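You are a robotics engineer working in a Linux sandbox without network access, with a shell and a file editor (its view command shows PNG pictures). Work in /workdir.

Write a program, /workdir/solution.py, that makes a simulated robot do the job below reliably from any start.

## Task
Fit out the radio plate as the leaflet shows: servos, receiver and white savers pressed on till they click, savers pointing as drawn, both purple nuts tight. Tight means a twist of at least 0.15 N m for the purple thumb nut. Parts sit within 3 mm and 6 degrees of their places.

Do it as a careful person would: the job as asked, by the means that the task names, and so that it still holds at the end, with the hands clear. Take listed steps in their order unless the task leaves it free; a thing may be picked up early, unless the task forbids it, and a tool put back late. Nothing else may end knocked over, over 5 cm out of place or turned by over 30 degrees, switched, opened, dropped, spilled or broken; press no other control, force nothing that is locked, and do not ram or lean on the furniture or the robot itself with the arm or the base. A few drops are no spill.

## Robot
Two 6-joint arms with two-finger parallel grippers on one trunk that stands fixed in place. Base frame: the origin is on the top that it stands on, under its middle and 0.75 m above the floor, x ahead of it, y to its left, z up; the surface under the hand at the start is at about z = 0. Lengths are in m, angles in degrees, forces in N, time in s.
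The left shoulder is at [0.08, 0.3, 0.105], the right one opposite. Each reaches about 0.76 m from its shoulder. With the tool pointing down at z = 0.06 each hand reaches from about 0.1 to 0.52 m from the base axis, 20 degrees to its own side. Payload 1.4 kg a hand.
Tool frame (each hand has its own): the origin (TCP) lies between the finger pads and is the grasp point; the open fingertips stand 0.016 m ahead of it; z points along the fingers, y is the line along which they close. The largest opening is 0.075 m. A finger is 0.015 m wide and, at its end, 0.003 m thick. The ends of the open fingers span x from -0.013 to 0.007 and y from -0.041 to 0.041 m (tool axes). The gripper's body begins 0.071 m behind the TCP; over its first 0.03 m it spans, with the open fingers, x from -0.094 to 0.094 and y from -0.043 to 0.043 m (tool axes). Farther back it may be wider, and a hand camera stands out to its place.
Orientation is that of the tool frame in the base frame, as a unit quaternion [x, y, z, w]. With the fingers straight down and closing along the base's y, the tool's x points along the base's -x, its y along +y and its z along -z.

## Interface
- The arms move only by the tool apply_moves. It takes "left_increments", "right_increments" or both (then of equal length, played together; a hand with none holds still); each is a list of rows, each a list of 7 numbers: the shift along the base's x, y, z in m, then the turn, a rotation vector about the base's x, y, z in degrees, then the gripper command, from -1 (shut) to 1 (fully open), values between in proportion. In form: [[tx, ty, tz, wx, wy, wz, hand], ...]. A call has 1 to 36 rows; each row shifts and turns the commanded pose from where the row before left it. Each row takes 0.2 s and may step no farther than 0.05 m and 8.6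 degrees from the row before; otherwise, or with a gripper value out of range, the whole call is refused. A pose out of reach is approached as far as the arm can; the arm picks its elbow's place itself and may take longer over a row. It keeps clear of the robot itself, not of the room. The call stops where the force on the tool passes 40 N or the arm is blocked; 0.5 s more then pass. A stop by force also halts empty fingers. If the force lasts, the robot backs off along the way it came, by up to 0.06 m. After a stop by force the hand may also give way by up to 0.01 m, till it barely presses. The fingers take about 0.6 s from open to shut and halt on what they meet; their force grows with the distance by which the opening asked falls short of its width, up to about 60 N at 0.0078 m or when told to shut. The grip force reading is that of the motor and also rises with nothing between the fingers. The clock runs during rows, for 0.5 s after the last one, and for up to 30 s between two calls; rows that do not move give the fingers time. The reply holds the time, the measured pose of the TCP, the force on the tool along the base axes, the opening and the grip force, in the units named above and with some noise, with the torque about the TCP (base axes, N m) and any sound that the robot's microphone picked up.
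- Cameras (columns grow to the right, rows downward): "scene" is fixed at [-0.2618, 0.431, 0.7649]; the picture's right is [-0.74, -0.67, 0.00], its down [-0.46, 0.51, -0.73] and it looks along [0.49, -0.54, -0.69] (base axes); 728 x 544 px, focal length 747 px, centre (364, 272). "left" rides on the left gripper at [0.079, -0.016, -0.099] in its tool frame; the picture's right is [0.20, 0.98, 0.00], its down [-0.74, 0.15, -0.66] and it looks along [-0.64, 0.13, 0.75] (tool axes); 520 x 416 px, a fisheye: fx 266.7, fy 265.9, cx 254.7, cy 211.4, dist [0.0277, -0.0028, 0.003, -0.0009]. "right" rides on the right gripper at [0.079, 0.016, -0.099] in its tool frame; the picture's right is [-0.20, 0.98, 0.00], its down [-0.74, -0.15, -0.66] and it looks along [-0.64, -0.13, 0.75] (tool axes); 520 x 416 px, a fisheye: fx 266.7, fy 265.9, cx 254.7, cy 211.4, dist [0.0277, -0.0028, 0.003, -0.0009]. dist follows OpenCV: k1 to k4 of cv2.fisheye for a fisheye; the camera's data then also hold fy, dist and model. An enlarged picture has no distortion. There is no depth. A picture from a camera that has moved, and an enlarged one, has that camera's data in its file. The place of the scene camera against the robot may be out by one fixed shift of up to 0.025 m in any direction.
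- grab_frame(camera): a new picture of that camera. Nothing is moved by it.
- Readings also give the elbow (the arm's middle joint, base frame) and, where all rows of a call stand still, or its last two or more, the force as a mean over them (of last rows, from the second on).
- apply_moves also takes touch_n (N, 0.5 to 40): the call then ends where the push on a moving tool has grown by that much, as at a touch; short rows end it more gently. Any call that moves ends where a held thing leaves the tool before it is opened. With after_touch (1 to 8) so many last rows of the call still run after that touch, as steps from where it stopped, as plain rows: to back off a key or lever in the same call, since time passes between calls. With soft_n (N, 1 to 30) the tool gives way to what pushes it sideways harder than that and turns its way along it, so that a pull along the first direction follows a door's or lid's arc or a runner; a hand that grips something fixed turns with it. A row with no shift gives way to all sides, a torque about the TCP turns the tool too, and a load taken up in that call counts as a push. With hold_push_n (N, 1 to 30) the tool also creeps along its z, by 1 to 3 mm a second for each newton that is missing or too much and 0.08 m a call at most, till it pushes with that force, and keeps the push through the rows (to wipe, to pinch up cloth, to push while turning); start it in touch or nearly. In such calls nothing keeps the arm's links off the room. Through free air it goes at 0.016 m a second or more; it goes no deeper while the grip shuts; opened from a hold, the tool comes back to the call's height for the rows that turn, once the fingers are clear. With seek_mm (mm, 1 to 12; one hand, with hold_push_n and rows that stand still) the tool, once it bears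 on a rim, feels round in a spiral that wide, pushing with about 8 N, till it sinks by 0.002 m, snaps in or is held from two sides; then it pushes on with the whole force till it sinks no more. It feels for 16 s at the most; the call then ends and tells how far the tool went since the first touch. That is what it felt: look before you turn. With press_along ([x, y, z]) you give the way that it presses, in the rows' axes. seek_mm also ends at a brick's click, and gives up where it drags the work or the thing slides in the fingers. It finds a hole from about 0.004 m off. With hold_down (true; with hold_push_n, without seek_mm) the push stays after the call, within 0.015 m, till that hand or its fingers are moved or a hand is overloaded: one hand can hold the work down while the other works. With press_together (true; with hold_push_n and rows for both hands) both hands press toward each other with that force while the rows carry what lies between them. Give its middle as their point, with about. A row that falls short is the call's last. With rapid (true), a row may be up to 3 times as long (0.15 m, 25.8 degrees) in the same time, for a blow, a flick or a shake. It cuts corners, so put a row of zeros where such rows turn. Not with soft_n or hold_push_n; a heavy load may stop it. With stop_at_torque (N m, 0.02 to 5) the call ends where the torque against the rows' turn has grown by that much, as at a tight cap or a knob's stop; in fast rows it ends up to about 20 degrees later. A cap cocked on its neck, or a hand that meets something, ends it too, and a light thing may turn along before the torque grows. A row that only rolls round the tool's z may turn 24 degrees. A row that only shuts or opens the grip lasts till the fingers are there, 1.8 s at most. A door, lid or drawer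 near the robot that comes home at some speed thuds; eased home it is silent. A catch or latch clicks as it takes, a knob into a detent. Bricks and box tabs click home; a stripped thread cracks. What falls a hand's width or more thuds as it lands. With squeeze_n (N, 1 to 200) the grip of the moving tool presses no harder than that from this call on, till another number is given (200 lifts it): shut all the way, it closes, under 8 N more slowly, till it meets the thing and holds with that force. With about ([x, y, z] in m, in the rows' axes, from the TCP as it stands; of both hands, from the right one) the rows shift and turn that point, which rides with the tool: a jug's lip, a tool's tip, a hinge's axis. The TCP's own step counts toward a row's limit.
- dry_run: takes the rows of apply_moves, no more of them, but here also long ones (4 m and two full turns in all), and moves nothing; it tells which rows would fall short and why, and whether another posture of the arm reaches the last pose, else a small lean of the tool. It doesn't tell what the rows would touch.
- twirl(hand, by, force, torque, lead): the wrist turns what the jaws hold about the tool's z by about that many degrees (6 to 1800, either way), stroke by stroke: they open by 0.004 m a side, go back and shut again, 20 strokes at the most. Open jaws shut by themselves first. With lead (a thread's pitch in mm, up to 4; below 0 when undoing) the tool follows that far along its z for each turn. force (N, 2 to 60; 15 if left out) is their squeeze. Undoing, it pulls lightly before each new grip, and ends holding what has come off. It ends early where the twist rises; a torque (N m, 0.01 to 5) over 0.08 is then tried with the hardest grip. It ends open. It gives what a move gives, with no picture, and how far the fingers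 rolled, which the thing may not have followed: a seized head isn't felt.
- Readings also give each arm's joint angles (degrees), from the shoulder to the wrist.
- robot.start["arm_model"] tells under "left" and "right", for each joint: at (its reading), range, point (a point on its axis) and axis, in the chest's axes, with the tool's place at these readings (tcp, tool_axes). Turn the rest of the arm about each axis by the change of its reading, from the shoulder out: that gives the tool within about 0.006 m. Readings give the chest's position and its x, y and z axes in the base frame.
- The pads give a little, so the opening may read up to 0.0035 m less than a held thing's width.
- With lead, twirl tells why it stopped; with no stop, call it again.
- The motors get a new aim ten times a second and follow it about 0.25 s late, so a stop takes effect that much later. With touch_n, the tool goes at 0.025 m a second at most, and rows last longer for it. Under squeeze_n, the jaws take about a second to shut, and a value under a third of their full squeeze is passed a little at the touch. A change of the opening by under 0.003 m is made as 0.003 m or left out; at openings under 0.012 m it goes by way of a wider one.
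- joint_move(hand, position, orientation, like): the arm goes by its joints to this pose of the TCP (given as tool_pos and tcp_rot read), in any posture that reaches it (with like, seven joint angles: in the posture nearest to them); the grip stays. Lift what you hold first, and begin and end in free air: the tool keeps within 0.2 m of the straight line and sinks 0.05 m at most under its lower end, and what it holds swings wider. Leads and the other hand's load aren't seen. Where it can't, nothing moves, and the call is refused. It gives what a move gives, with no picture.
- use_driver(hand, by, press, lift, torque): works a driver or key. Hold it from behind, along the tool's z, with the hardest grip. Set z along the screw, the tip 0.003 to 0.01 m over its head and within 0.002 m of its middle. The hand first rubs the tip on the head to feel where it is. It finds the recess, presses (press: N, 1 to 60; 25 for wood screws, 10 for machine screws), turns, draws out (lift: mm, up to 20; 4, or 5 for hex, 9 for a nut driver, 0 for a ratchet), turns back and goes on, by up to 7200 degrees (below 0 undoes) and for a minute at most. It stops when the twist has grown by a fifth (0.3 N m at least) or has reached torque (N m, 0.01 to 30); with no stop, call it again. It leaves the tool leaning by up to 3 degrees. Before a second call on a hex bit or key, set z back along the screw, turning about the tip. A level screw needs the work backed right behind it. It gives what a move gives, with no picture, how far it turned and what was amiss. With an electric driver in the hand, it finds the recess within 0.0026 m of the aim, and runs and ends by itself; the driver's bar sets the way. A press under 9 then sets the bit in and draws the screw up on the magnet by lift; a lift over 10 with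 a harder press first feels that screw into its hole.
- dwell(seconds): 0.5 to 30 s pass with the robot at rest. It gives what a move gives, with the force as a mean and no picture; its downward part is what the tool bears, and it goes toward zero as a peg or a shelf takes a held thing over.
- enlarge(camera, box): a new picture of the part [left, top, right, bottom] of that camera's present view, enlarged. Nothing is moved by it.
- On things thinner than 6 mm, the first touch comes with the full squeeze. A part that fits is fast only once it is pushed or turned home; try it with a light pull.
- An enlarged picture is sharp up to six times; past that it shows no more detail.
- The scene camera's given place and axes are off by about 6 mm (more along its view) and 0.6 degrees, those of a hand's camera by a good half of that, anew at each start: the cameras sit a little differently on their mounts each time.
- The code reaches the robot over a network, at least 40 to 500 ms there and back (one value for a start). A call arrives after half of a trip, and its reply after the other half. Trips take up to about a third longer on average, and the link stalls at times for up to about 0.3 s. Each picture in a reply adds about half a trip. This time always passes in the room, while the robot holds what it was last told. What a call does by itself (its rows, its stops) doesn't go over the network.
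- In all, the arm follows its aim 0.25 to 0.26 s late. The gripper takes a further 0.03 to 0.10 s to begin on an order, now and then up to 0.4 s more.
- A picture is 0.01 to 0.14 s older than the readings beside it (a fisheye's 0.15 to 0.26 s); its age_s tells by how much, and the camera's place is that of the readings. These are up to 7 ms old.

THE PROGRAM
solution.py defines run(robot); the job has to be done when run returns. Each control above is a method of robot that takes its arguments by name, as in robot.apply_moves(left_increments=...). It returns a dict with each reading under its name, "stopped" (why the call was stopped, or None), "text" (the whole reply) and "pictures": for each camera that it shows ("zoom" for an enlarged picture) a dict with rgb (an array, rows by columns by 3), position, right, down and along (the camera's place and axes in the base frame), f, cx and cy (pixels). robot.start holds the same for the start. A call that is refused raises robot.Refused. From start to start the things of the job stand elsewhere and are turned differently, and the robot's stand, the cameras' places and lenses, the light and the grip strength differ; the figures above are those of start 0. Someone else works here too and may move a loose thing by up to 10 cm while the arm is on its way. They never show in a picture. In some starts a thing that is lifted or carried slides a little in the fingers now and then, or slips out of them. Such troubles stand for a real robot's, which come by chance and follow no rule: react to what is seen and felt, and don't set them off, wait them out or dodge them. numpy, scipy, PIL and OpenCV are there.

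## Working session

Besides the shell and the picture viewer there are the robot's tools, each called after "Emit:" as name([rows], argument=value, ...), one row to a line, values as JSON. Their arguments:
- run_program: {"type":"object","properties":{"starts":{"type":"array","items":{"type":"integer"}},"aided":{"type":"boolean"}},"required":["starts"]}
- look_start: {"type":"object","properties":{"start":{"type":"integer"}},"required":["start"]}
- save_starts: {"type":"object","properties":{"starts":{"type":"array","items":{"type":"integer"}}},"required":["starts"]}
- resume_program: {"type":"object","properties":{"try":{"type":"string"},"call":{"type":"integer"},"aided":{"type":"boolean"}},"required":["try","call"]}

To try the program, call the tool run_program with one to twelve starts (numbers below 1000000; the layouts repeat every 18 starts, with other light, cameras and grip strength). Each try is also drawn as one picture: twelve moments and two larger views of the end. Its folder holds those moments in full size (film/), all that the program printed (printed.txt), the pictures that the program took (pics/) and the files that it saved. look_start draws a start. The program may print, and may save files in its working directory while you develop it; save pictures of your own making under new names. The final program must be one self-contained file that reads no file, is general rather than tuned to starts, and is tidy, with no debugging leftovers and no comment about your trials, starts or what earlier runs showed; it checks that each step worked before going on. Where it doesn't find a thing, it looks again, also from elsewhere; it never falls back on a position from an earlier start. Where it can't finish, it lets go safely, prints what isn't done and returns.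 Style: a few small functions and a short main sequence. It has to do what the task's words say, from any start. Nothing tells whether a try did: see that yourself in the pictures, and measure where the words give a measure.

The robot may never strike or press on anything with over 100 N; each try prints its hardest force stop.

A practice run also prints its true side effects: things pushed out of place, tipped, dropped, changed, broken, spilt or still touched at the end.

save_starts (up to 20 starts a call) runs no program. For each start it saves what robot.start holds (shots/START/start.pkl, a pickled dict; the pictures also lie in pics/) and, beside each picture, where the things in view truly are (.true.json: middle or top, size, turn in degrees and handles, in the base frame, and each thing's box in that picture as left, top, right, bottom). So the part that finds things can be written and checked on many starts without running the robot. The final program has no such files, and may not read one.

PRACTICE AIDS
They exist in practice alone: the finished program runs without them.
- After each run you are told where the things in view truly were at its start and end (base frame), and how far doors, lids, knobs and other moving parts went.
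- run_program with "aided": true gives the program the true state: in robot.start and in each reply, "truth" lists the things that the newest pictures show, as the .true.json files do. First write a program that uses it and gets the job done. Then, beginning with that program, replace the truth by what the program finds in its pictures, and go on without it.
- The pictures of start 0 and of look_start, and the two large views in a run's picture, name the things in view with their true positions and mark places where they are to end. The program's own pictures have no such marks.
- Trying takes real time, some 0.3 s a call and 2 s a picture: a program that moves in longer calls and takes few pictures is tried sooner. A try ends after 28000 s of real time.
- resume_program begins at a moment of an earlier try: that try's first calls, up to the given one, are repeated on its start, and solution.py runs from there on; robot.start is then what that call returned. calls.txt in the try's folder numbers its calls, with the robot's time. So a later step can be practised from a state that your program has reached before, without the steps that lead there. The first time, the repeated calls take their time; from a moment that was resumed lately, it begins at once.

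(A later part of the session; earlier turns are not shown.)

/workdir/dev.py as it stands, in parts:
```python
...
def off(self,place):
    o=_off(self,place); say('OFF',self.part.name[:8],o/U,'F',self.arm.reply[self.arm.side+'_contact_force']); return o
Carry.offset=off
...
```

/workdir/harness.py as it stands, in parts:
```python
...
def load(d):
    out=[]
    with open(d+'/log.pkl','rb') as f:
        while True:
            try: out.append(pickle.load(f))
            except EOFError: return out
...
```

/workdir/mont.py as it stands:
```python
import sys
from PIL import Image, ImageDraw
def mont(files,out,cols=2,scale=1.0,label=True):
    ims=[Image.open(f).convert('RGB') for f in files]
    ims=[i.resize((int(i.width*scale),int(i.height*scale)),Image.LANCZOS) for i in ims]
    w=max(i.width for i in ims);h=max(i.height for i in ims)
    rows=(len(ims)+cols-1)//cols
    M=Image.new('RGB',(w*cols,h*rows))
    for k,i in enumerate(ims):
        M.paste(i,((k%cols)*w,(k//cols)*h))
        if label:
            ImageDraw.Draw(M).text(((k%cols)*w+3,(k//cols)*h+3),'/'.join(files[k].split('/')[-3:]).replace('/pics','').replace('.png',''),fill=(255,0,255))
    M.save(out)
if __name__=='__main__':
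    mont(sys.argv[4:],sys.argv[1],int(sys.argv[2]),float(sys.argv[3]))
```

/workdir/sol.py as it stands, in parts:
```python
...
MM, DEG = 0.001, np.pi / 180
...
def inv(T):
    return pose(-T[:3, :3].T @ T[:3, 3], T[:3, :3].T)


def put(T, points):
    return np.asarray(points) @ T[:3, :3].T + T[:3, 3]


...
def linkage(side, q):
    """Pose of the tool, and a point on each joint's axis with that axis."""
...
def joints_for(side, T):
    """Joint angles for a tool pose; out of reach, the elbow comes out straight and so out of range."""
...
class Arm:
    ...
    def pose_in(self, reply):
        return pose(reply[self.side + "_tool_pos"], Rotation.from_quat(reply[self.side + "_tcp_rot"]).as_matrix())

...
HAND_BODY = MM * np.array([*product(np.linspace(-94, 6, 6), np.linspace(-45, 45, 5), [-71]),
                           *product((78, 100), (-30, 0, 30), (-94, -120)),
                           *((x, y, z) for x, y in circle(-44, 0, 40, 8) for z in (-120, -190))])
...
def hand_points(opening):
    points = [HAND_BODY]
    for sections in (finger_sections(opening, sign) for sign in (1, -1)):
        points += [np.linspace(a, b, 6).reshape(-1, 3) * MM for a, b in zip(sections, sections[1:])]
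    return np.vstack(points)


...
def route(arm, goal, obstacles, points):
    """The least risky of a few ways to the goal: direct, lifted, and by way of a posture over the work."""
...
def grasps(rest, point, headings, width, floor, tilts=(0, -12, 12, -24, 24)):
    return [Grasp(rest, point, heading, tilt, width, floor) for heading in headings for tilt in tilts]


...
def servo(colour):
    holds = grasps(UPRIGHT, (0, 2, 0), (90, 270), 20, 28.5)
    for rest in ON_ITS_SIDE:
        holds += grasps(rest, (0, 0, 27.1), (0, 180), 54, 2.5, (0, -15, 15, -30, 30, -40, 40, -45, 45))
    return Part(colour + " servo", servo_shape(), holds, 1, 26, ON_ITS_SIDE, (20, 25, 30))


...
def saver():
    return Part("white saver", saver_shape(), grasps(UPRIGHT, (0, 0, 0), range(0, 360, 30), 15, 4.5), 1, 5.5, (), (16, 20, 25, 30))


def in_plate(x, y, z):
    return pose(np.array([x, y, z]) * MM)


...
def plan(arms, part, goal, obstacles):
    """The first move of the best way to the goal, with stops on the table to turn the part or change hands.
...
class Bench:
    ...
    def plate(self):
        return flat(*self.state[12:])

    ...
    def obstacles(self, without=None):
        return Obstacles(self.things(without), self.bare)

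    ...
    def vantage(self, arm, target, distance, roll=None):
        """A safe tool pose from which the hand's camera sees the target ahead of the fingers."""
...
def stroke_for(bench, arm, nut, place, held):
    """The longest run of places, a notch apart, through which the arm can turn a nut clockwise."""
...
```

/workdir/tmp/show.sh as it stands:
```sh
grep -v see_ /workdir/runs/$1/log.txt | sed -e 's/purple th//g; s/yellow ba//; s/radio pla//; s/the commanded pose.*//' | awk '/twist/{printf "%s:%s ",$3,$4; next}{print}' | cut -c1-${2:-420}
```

View /workdir/tmp/m.png

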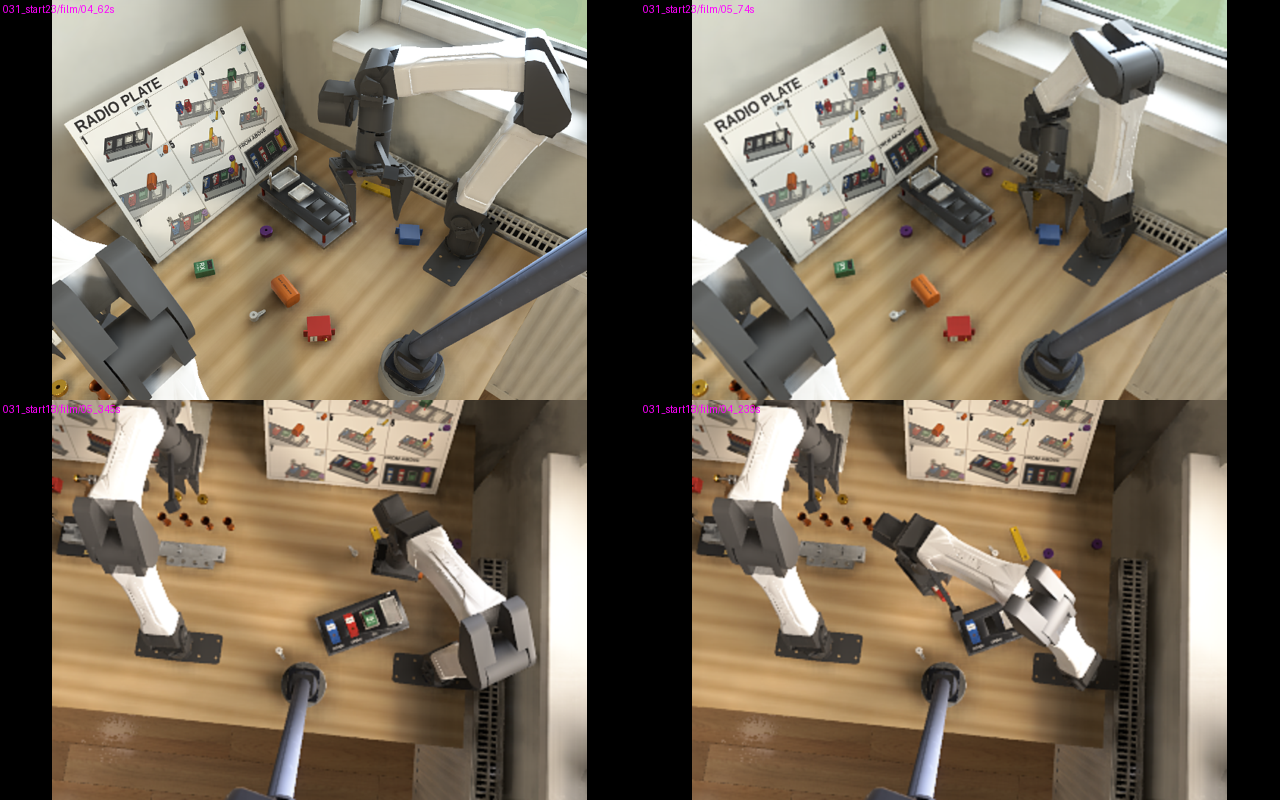

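```bash
cd /workdir && cat > tmp/geo.py <<'E'
from sol import *; from harness import load; import sys,pickle
np.set_printoptions(precision=1,suppress=True,linewidth=220)
run=sys.argv[1]; b=pickle.load(open('runs/%s/ck_1.pkl'%run,'rb')); side=sys.argv[4] if len(sys.argv)>4 else 'right'
arm=[a for a in b.arms if a.side==side][0]
for n,name,k,r in load('runs/'+run):
    if int(sys.argv[2])<=n<=int(sys.argv[3]) and side+'_tool_pos' in r:
        q=joints_for(side,arm.pose_in(r))+arm.offsets; T,P,A=linkage(side,q)
        H=put(T,HAND_BODY)
        print(n,name[:5],'q',q/DEG,'tcp',T[:3,3]/MM,'elbow',P[2]/MM,'j4',P[3]/MM,'j5',P[4]/MM,'cam',(T@arm.mount)[:3,3]/MM,'low',H[H[:,2].argmin()]/MM,'F',r[side+'_contact_force'])
E
./py tmp/geo.py 031_start23 54 64; grep -n "OFF orange\|>>" runs/031_start18/log.txt | sed -n 1,30p | cut -c1-220
```

```text
56 apply q [-24.1   6.7 136.4  72.6  71.3  25. ] tcp [ 163.8 -268.8   47.3] elbow [ 106.6 -320.8  367.2] j4 [ 284.6 -400.5  207.2] j5 [ 245.2 -382.9  147.1] cam [ 178.2 -261.9  172.4] low [ 268.2 -339.3   41.4] F [1.7, 1.8, 2.9]
58 apply q [-24.5   7.7 139.   68.8  70.7  24.6] tcp [ 159.6 -266.2   35. ] elbow [ 110.2 -322.9  366.6] j4 [ 278.2 -399.6  194.8] j5 [ 239.1 -381.7  134.6] cam [ 172.8 -260.4  160.3] low [ 189.4 -388.5   29.3] F [-0.6, 1.2, 3.3]
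59 apply q [-24.4   9.2 139.7  66.2  70.8  24.8] tcp [ 160.8 -266.5   25.6] elbow [ 116.7 -325.7  365.6] j4 [ 278.6 -399.1  186.7] j5 [ 239.8 -381.5  126.1] cam [ 173.4 -260.2  150.9] low [ 190.6 -388.9   20.6] F [-1.4, 2.1, 11.0]
60 apply q [-24.4   9.2 139.8  66.   70.   24.7] tcp [ 162.4 -265.1   26. ] elbow [ 116.5 -325.7  365.6] j4 [ 278.4 -399.2  186.7] j5 [ 239.8 -381.7  126.1] cam [ 174.  -260.1  151.5] low [ 191.4 -387.6   20.1] F [1.1, 3.2, 11.7]
61 apply q [-24.4   3.7 136.3  73.6  70.2  24.8] tcp [ 166.  -267.4   54.5] elbow [  93.5 -315.2  368.5] j4 [ 278.7 -399.4  219.3] j5 [ 241.5 -382.5  157.7] cam [ 175.2 -260.6  180.1] low [ 195.2 -390.    50.9] F [0.5, 0.8, -2.8]
63 apply q [ 27.9 -15.2 115.7  61.1  66.4 -47.2] tcp [ 263.5 -150.7  137.3] elbow [  16.5 -323.   359.8] j4 [ 239.2 -205.3  373.9] j5 [ 259.8 -194.4  303.6] cam [ 229.1 -262.5  184.5] low [ 269.2 -287.5  169.1] F [1.6, 2.4, 1.9]
64 apply q [ 27.6 -30.4 146.4  50.6  41.7 -71.5] tcp [ 165.6 -135.9   66.4] elbow [ -40.7 -352.7  332.7] j4 [ 177.8 -238.4  279.5] j5 [ 193.1 -230.4  207.5] cam [ 185.1 -260.4   70.4] low [ 230.6 -259.4   50.6] F [1.6, 1.4, 1.7]
74:[105]   >> apply_moves heard: snap
99:[151]   >> apply_moves heard: snap
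119:[181]   >> apply_moves heard: snap
128:[196] OFF orange b [-2.  26.5 45.6  7.6  1.1 -0.4] F [2.7, -1.0, 18.9]
131:[204] OFF orange b [-3.3 23.1 45.1  7.1  1.5 -0.1] F [-0.5, -3.7, 35.4]
134:[212] OFF orange b [-4.2 20.2 44.3  7.8  1.2  0.1] F [-1.3, -4.1, 34.4]
137:[220] OFF orange b [-5.3 17.4 43.8  8.6  1.9 -0.4] F [-2.6, -2.4, 33.7]
140:[228] OFF orange b [-5.3 12.9 42.2  5.7  1.3 -0.3] F [-0.3, -1.0, 33.0]
141:[229]   >> apply_moves stopped in row 10 (right hand): the force on the tool passed its limit at 40 N (the readings are from after the stop); the commanded pose is now the measured one
144:[232] OFF orange b [ 0.3 -1.4  7.3  7.7 -1.7 -0.4] F [0.4, -0.3, 2.1]
147:[239] OFF orange b [0.7 3.6 8.9 3.3 0.4 0.5] F [0.1, -0.7, 1.5]
150:[244] OFF orange b [-0.2 -0.1 12.6  2.9  0.6 -0.2] F [1.0, -0.4, 1.0]
153:[247] OFF orange b [-0.3  0.6 12.4 -0.1  0.  -0.2] F [0.7, -1.2, 0.2]
156:[250] OFF orange b [-0.8  0.2  2.2 -0.4 -0.6  0.7] F [0.5, -0.2, 0.8]
160:[255] OFF orange b [-0.5 -0.3  0.1 -0.3 -0.8  0.8] F [1.0, -0.3, 3.1]
318:[598]   >> apply_moves stopped in row 20 (right hand): the torque grew by the amount asked; the commanded pose is now the measured one
353:[659]   >> apply_moves heard: snap
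379:[693]   >> apply_moves heard: snap
```

```bash
cd /workdir && ./py tmp/geo.py 031_start18 189 236 | awk 'NR<8 || NR%4==0' | cut -c1-230; python3 mont.py tmp/m.png 2 0.9 runs/031_start23/map.png runs/031_start18/map.png $(ls runs/031_start18/ov/019[56]* runs/031_start18/ov/020[34]*)
```

```text
189 apply q [ 29.8   1.9 122.   55.7  90.2 -55.4] tcp [ 288.9 -211.5   41.8] elbow [  84.9 -285.7  368.9] j4 [ 290.5 -168.1  282.2] j5 [ 291.  -167.8  208.2] cam [ 264.2 -283.3  137.3] low [ 242.9 -213.8  112.4] F [0.6, -0.6, 2.1]
190 apply q [ 29.8   3.6 123.7  52.8  90.1 -55.6] tcp [ 289.  -211.    27.8] elbow [  91.6 -281.8  368.5] j4 [ 292.3 -166.7  268. ] j5 [ 292.3 -166.7  194. ] cam [ 265.4 -282.6  123.6] low [ 251.5 -113.5   98.5] F [0.3, -1.0, 2.0]
191 apply q [ 30.    3.5 123.8  52.7  90.4 -55.6] tcp [ 288.9 -210.9   27.8] elbow [  91.4 -281.9  368.5] j4 [ 291.7 -166.2  267.8] j5 [ 291.7 -166.2  193.8] cam [ 265.3 -282.3  123.7] low [ 251.  -113.4   98.1] F [1.3, -1.0, 4.9]
192 apply q [ 30.1   1.2 119.   59.8  90.4 -55.7] tcp [ 288.6 -211.    57.3] elbow [  82.3 -287.1  368.9] j4 [ 291.6 -166.   297.3] j5 [ 291.5 -166.   223.3] cam [ 265.3 -282.3  153.4] low [ 250.6 -113.5  127.6] F [0.6, -1.4, -3.4
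194 apply q [ 41.2 -13.5 117.5  67.2  92.5  16. ] tcp [ 211.4 -161.   116.1] elbow [  28.8 -327.3  361.7] j4 [ 218.6 -161.2  360.4] j5 [ 227.  -153.8  287.3] cam [ 124.5 -182.   199. ] low [ 214.9 -209.1  185.3] F [2.7, -1.0, 18.9
197 apply q [ 41.5 -13.3 118.3  67.   92.7  16. ] tcp [ 209.  -162.3  112.4] elbow [  29.4 -327.1  361.9] j4 [ 218.2 -160.   356.6] j5 [ 225.9 -153.1  283.3] cam [ 122.8 -182.8  196.1] low [ 174.8 -128.2  181.4] F [0.7, -2.5, 31.1
198 apply q [ 41.5 -13.2 118.2  67.2  92.6  15.8] tcp [ 208.6 -162.4  112.3] elbow [  29.7 -326.8  362. ] j4 [ 218.5 -159.6  356.5] j5 [ 226.1 -153.   283.2] cam [ 122.8 -183.1  196.4] low [ 174.5 -128.3  181.5] F [-0.8, -2.1, 32.
199 apply q [ 41.4 -13.2 118.3  67.3  92.3  16. ] tcp [ 208.  -162.3  112.2] elbow [  29.7 -326.6  362. ] j4 [ 219.  -160.   356.3] j5 [ 226.5 -153.5  283. ] cam [ 122.6 -182.8  196.7] low [ 174.6 -128.2  181.6] F [-0.2, -3.4, 34.
205 apply q [ 41.7 -13.4 118.5  67.3  92.4  16.4] tcp [ 206.2 -162.2  111.9] elbow [  29.1 -327.6  361.8] j4 [ 217.2 -159.7  356. ] j5 [ 224.6 -153.1  282.7] cam [ 120.7 -182.6  196.4] low [ 172.7 -128.1  181.2] F [-1.6, -3.3, 36.
209 apply q [ 41.8 -13.6 118.7  67.5  92.2  16.4] tcp [ 204.5 -162.6  111.6] elbow [  28.6 -328.1  361.6] j4 [ 216.5 -160.   355.7] j5 [ 223.7 -153.6  282.3] cam [ 119.5 -183.2  196.4] low [ 209.7 -210.   181.1] F [-0.6, -3.5, 35.
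215 apply q [ 41.4 -12.5 118.2  68.5  91.3  16.3] tcp [ 202.4 -163.   110.7] elbow [  32.  -324.6  362.7] j4 [ 221.2 -158.   354.3] j5 [ 226.9 -153.   280.7] cam [ 120.  -182.7  198.3] low [ 209.6 -209.9  180.3] F [-1.5, -4.2, 33.
221 apply q [ 41.1  -9.9 116.5  70.6  90.5  15.3] tcp [ 200.9 -163.7  110.6] elbow [  40.7 -316.8  365. ] j4 [ 230.6 -151.2  352.7] j5 [ 233.3 -148.8  278.8] cam [ 123.  -182.   202.5] low [ 212.  -208.6  181. ] F [-0.9, -2.9, 35.
225 apply q [ 40.7  -9.5 116.6  71.2  90.   15. ] tcp [ 198.7 -165.4  109.3] elbow [  42.2 -315.3  365.4] j4 [ 233.  -150.9  350.8] j5 [ 234.7 -149.5  276.8] cam [ 122.8 -183.2  203. ] low [ 211.3 -209.9  179.8] F [-1.9, -1.0, 32.
233 apply q [ 41.1  -7.  121.3  69.1  90.6  15.5] tcp [ 188.7 -174.5   83.5] elbow [  50.8 -308.   367. ] j4 [ 237.6 -144.9  321. ] j5 [ 234.4 -147.8  247.2] cam [ 118.3 -185.8  182.4] low [256.4 -90.1 148.2] F [-0.2, -0.5, -3.5]
```

```bash
cd /workdir && ls -t tmp | head -30; ls shots shots/0 shots/0/pics; cat shots/0/pics/*scene*.true.json | head -c 1500; nproc; free -g
```

```text
m.png
geo.py
m2.png
sum.sh
b.txt
a.txt
plate.py
cand.py
w.png
col.py
wood.py
wood2.py
show.sh
sc2.png
sc1.png
maps.png
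maps.py
js.py
a.png
saver.png
nut.png
r1.py
plot.py
j2.py
t0.py
lay.py
b.png
s1.py
f1.py
f0.py
shots:
0
1
10
11
12
13
14
15
16
17
2
3
4
5
6
7
8
9

shots/0:
pics
start.pkl

shots/0/pics:
000_left.json
000_left.png
000_left.true.json
000_right.json
000_right.png
000_right.true.json
000_scene.json
000_scene.png
000_scene.true.json
{"time_s": 0.0, "things": [{"name": "radio plate", "centre": [0.155, -0.12, 0.045], "size": [0.2, 0.096, 0.09], "yaw": -65.0, "tilt": 0, "foot_top_z": [0.0, 0.09], "box": [350, 248, 455, 397]}, {"name": "orange battery pack", "centre": [0.278, -0.219, 0.015], "size": [0.029, 0.052, 0.029], "yaw": -4.0, "tilt": 0, "foot_top_z": [0.0, 0.029], "box": [367, 232, 405, 267]}, {"name": "yellow battery bar", "centre": [0.352, -0.147, 0.004], "size": [0.018, 0.088, 0.008], "yaw": -64.0, "tilt": 0, "foot_top_z": [0.0, 0.008], "box": [288, 245, 347, 267]}, {"name": "blue servo", "centre": [0.379, 0.07, 0.01], "size": [0.02, 0.054, 0.044], "yaw": -31.0, "tilt": 90, "foot_top_z": [0.0, 0.02], "box": [171, 303, 209, 342]}, {"name": "white servo saver", "centre": [0.065, 0.061, 0.006], "size": [0.015, 0.031, 0.012], "yaw": -52.0, "tilt": 0, "foot_top_z": [0.0, 0.012], "box": [351, 445, 378, 462]}, {"name": "red servo", "centre": [0.166, 0.069, 0.01], "size": [0.02, 0.054, 0.044], "yaw": 44.0, "tilt": 90, "foot_top_z": [0.0, 0.02], "box": [277, 389, 322, 431]}, {"name": "white servo saver", "centre": [0.328, -0.083, 0.006], "size": [0.015, 0.031, 0.012], "yaw": 131.0, "tilt": 0, "foot_top_z": [0.0, 0.012], "box": [287, 278, 309, 290]}, {"name": "green receiver", "centre": [0.277, -0.029, 0.009], "size": [0.026, 0.036, 0.017], "yaw": -9.0, "tilt": 0, "foot_top_z": [0.0, 0.017], "box": [279, 306, 311, 336]}, {"name": "purple thumb nut", "centre": [0.332, -0.217, 0.008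], "size": [0.024, 0.024, 2
               total        used        free      shared  buff/cache   available
Mem:               3           0           3           0           0           3
Swap:              0           0           0
```

View /workdir/tmp/m.png

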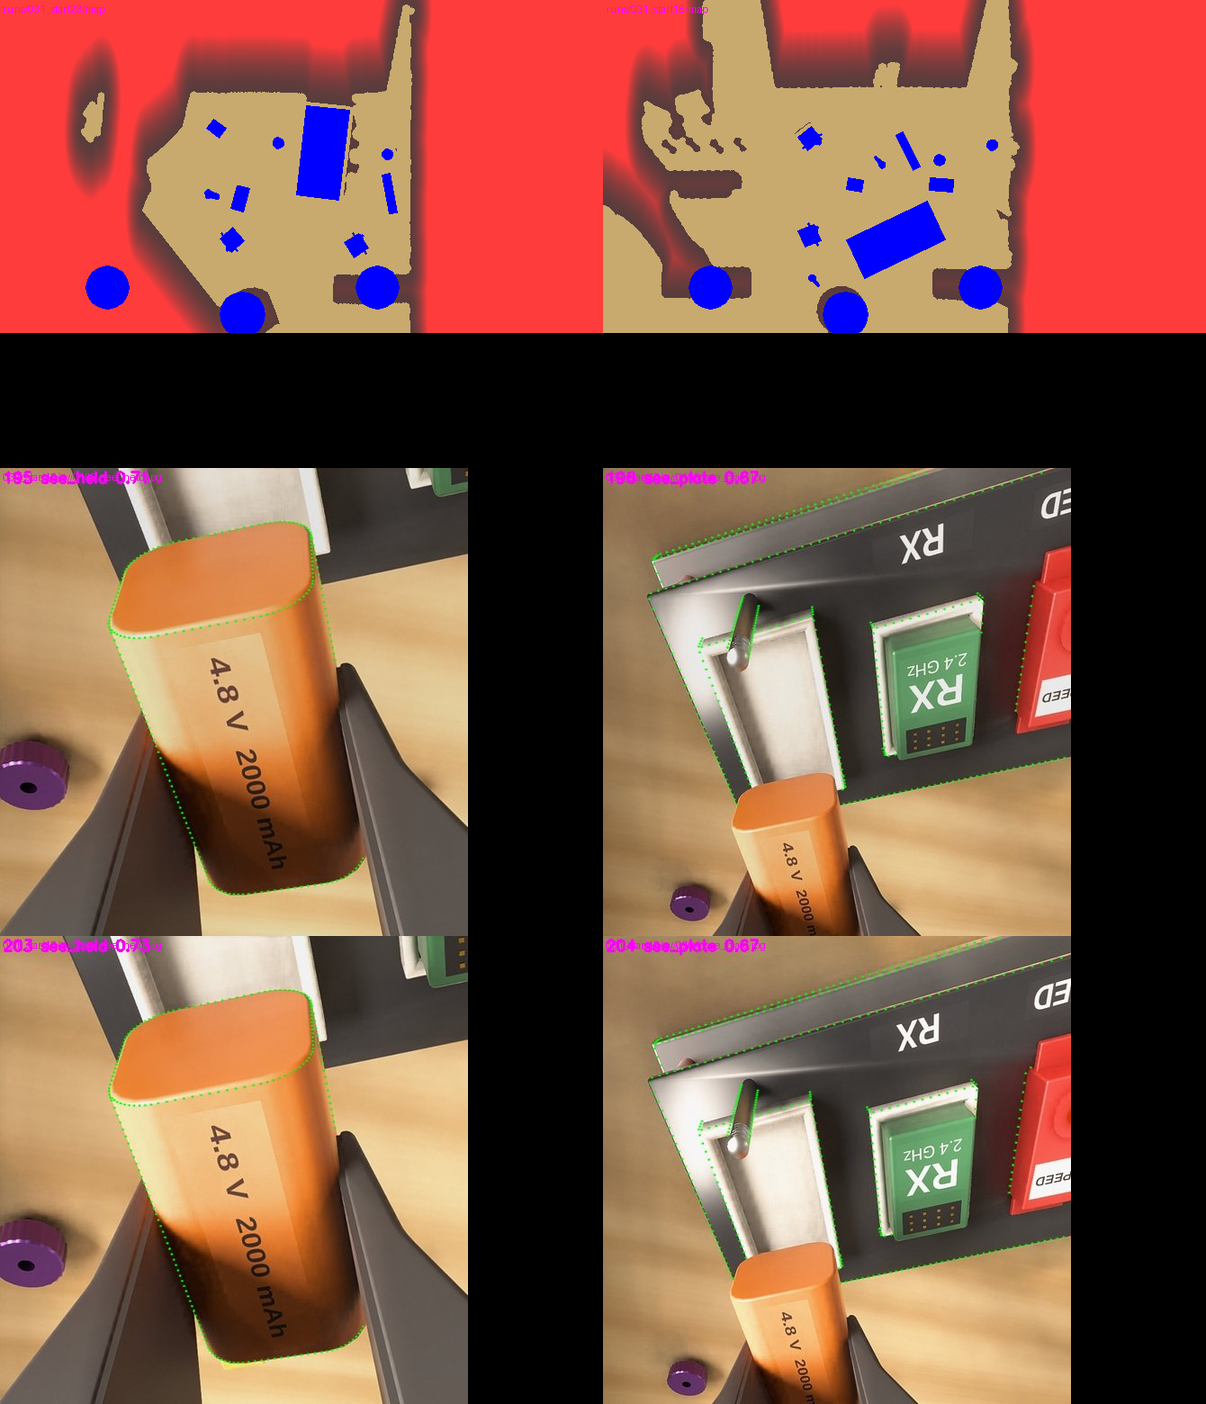

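```bash
cd /workdir
cat > tmp/prof.py <<'E'
from sol import *; import sol,pickle,time,resource
sol.say=lambda *a:None
b=pickle.load(open('runs/031_start18/ck_1.pkl','rb')); arm=b.arms[0]
def t(name,f):
    t0=time.process_time(); r=f(); print(name,'%.2f'%(time.process_time()-t0), resource.getrusage(0).ru_maxrss//1024,'MB'); return r
o=t('obst',b.obstacles)
t('route',lambda:route(arm,arm.home,o,hand_points(0.04)))
t('vantage',lambda:b.vantage(arm,np.array([.3,-.1,0]),.2))
b.parts[0].__dict__.update({k:v for k,v in servo('blue').__dict__.items() if k not in('pose','place')})
t('plan servo',lambda:plan(b.arms,b.parts[0],b.plate@in_plate(-74,0,16),b.obstacles(b.parts[0])))
b.parts[7].__dict__.update({k:v for k,v in saver().__dict__.items() if k not in('pose','place')})
t('plan saver',lambda:plan(b.arms,b.parts[7],b.plate@in_plate(-74,-10,56),b.obstacles(b.parts[7])))
n=b.parts[5]
t('stroke',lambda:stroke_for(b,arm,n,in_plate(66,35,80.5),inv(n.grasps[0].pose)))
E
./py tmp/prof.py; cat py; grep -oE "see_[a-z]+ .* [0-9.]+s$" runs/031_start18/log.txt | awk '{n[$1]++; s[$1]+=$NF}END{for(k in n)print k,n[k],s[k]}'; cut -d' ' -f2- runs/031_start18/calls.txt | head -5; ./py - <<'E'
from harness import load; import collections
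L=load('runs/031_start18'); print(collections.Counter(e[1] for e in L)); print(sum(len(v) for e in L for k,v in e[2].items() if k.endswith('increments')))
E
```

```text
obst 0.04 129 MB
route 0.08 129 MB
vantage 0.06 140 MB
plan servo 1.32 148 MB
plan saver 0.10 148 MB
stroke 0.06 148 MB
#!/bin/bash
PYTHONPATH=/workdir:$PYTHONPATH exec python3 "$@"
see_loose 11 13.4
see_plate 79 89.8
see_held 58 60.2
0.1 s grab_frame
4.2 s enlarge
4.4 s grab_frame
6.2 s apply_moves
6.3 s enlarge
Counter({'apply_moves': 475, 'enlarge': 169, 'joint_move': 35, 'grab_frame': 18, 'start': 1})
5336
```

```bash
cd /workdir && grep STEP runs/031_start18/log.txt; tmp/show.sh 031_start18 | sed -n '/STEP 7/,/STEP 10/p' | cut -c1-200 | head -90; ls -la --time-style=full-iso runs/031_start18/ck_*.pkl | awk '{print $7,$9}' | sort
```

```text
[0] STEP 1 t 0.0
[43] STEP 2 t 51.8
[108] STEP 3 t 184.4
[154] STEP 4 t 276.8
[184] STEP 5 t 327.5
[257] STEP 6 t 458.9
[288] STEP 7 t 507.3
[320] STEP 8 t 565.6
[347] STEP 9 t 617.8
[632] STEP 10 t 1321.2
[662] STEP 11 t 1371.3
[288] STEP 7 t 507.3
[289] PLAN purple nut right 0 0.0 None
[291] loose purple nut 0.66 0.70 [ -0.2  -0.3   0.5  -0.3   0.  -10.7]
[299] OFF purple n [ 1.8 -0.6 24.1  1.3 -0.3 -0.4] F [2.9, 0.7, 1.2]
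[304] OFF purple n [-0.8  0.9 12.9 -0.1  0.1  0.1] F [1.1, -0.6, 0.9]
[309] OFF purple n [-0.6  0.6 12.1  0.2 -0.1  0.3] F [1.7, -0.4, 1.5]
[312] OFF purple n [ 2.5  0.4  5.7  0.3  0.4 -0.2] F [-0.3, -0.1, 6.2]
1:0.06 2:0.06 3:0.06 [320] CHECKPOINT 7
[320] STEP 8 t 565.6
[321] PLAN purple nut right 0 0.0 None
[323] loose purple nut 0.69 0.69 [-0.1  0.   0.2  0.1  0.  -1.1]
[333] OFF purple n [-1.6  0.9 23.2  0.8  0.8  0.2] F [2.0, 2.1, 2.3]
[336] OFF purple n [-0.1  0.2 12.7 -1.2 -0.7  0.1] F [1.7, -0.5, 1.4]
[339] OFF purple n [ 1.2  0.6  6.  -1.1  0.  -0.3] F [-1.6, -0.1, 4.7]
1:0.07 2:0.09 3:0.06 [347] CHECKPOINT 8
[347] STEP 9 t 617.8
1:0.08 2:0.02 3:0.09 [358] NUT -0.035 429 False
1:0.1 2:0.05 3:0.09 [372] NUT 0.035 450 False
1:0.07 2:0.08 3:0.08 [385] NUT -0.035 642 False
1:0.04 2:0.1 3:0.07 [398] NUT 0.035 675 False
1:0.05 2:0.05 3:0.08 [412] NUT -0.035 855 False
1:0.05 2:0.06 3:0.1 [425] NUT 0.035 900 False
1:0.07 2:0.08 3:0.07 [438] NUT -0.035 1068 False
1:0.05 2:0.06 3:0.07 [451] NUT 0.035 1125 False
1:0.04 2:0.06 3:0.06 [464] NUT -0.035 1281 False
1:0.08 2:0.04 3:0.06 [478] NUT 0.035 1353 False
1:0.09 2:0.07 3:0.07 [492] NUT -0.035 1494 False
1:0.09 2:0.08 3:0.05 [507] NUT 0.035 1581 False
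1:0.07 2:0.04 3:0.08 [521] NUT -0.035 1707 False
1:0.04 2:0.08 3:0.06 [534] NUT 0.035 1806 False
1:0.07 2:0.12 3:0.04 [547] NUT -0.035 1923 False
1:0.08 2:0.04 3:0.06 [560] NUT 0.035 2031 False
1:0.04 2:0.05 3:0.07 [573] NUT -0.035 2139 False
1:0.09 2:0.1 3:0.09 [586] NUT 0.035 2256 False
1:0.06 2:0.12 3:0.08 [598]   >> apply_moves stopped in row 20 (right hand): the torque grew by the amount asked; 
37:0.42 38:0.49 [602] NUT -0.035 2256 True
1:0.41 2:0.43 [612] NUT 0.035 2265 True
1:0.43 2:0.44 [621] NUT -0.035 2265 True
1:0.41 2:0.44 [630] NUT 0.035 2274 True
[632] CHECKPOINT 9
[632] STEP 10 t 1321.2
20:30:30.775338641 runs/031_start18/ck_1.pkl
20:32:36.436071691 runs/031_start18/ck_2.pkl
20:34:12.368050283 runs/031_start18/ck_3.pkl
20:35:21.790692988 runs/031_start18/ck_4.pkl
20:37:50.342698418 runs/031_start18/ck_5.pkl
20:38:32.915890303 runs/031_start18/ck_6.pkl
20:39:38.566891840 runs/031_start18/ck_7.pkl
20:40:58.842705307 runs/031_start18/ck_8.pkl
20:58:48.098744388 runs/031_start18/ck_9.pkl
21:00:17.870747669 runs/031_start18/ck_10.pkl
21:01:40.563946053 runs/031_start18/ck_11.pkl
```

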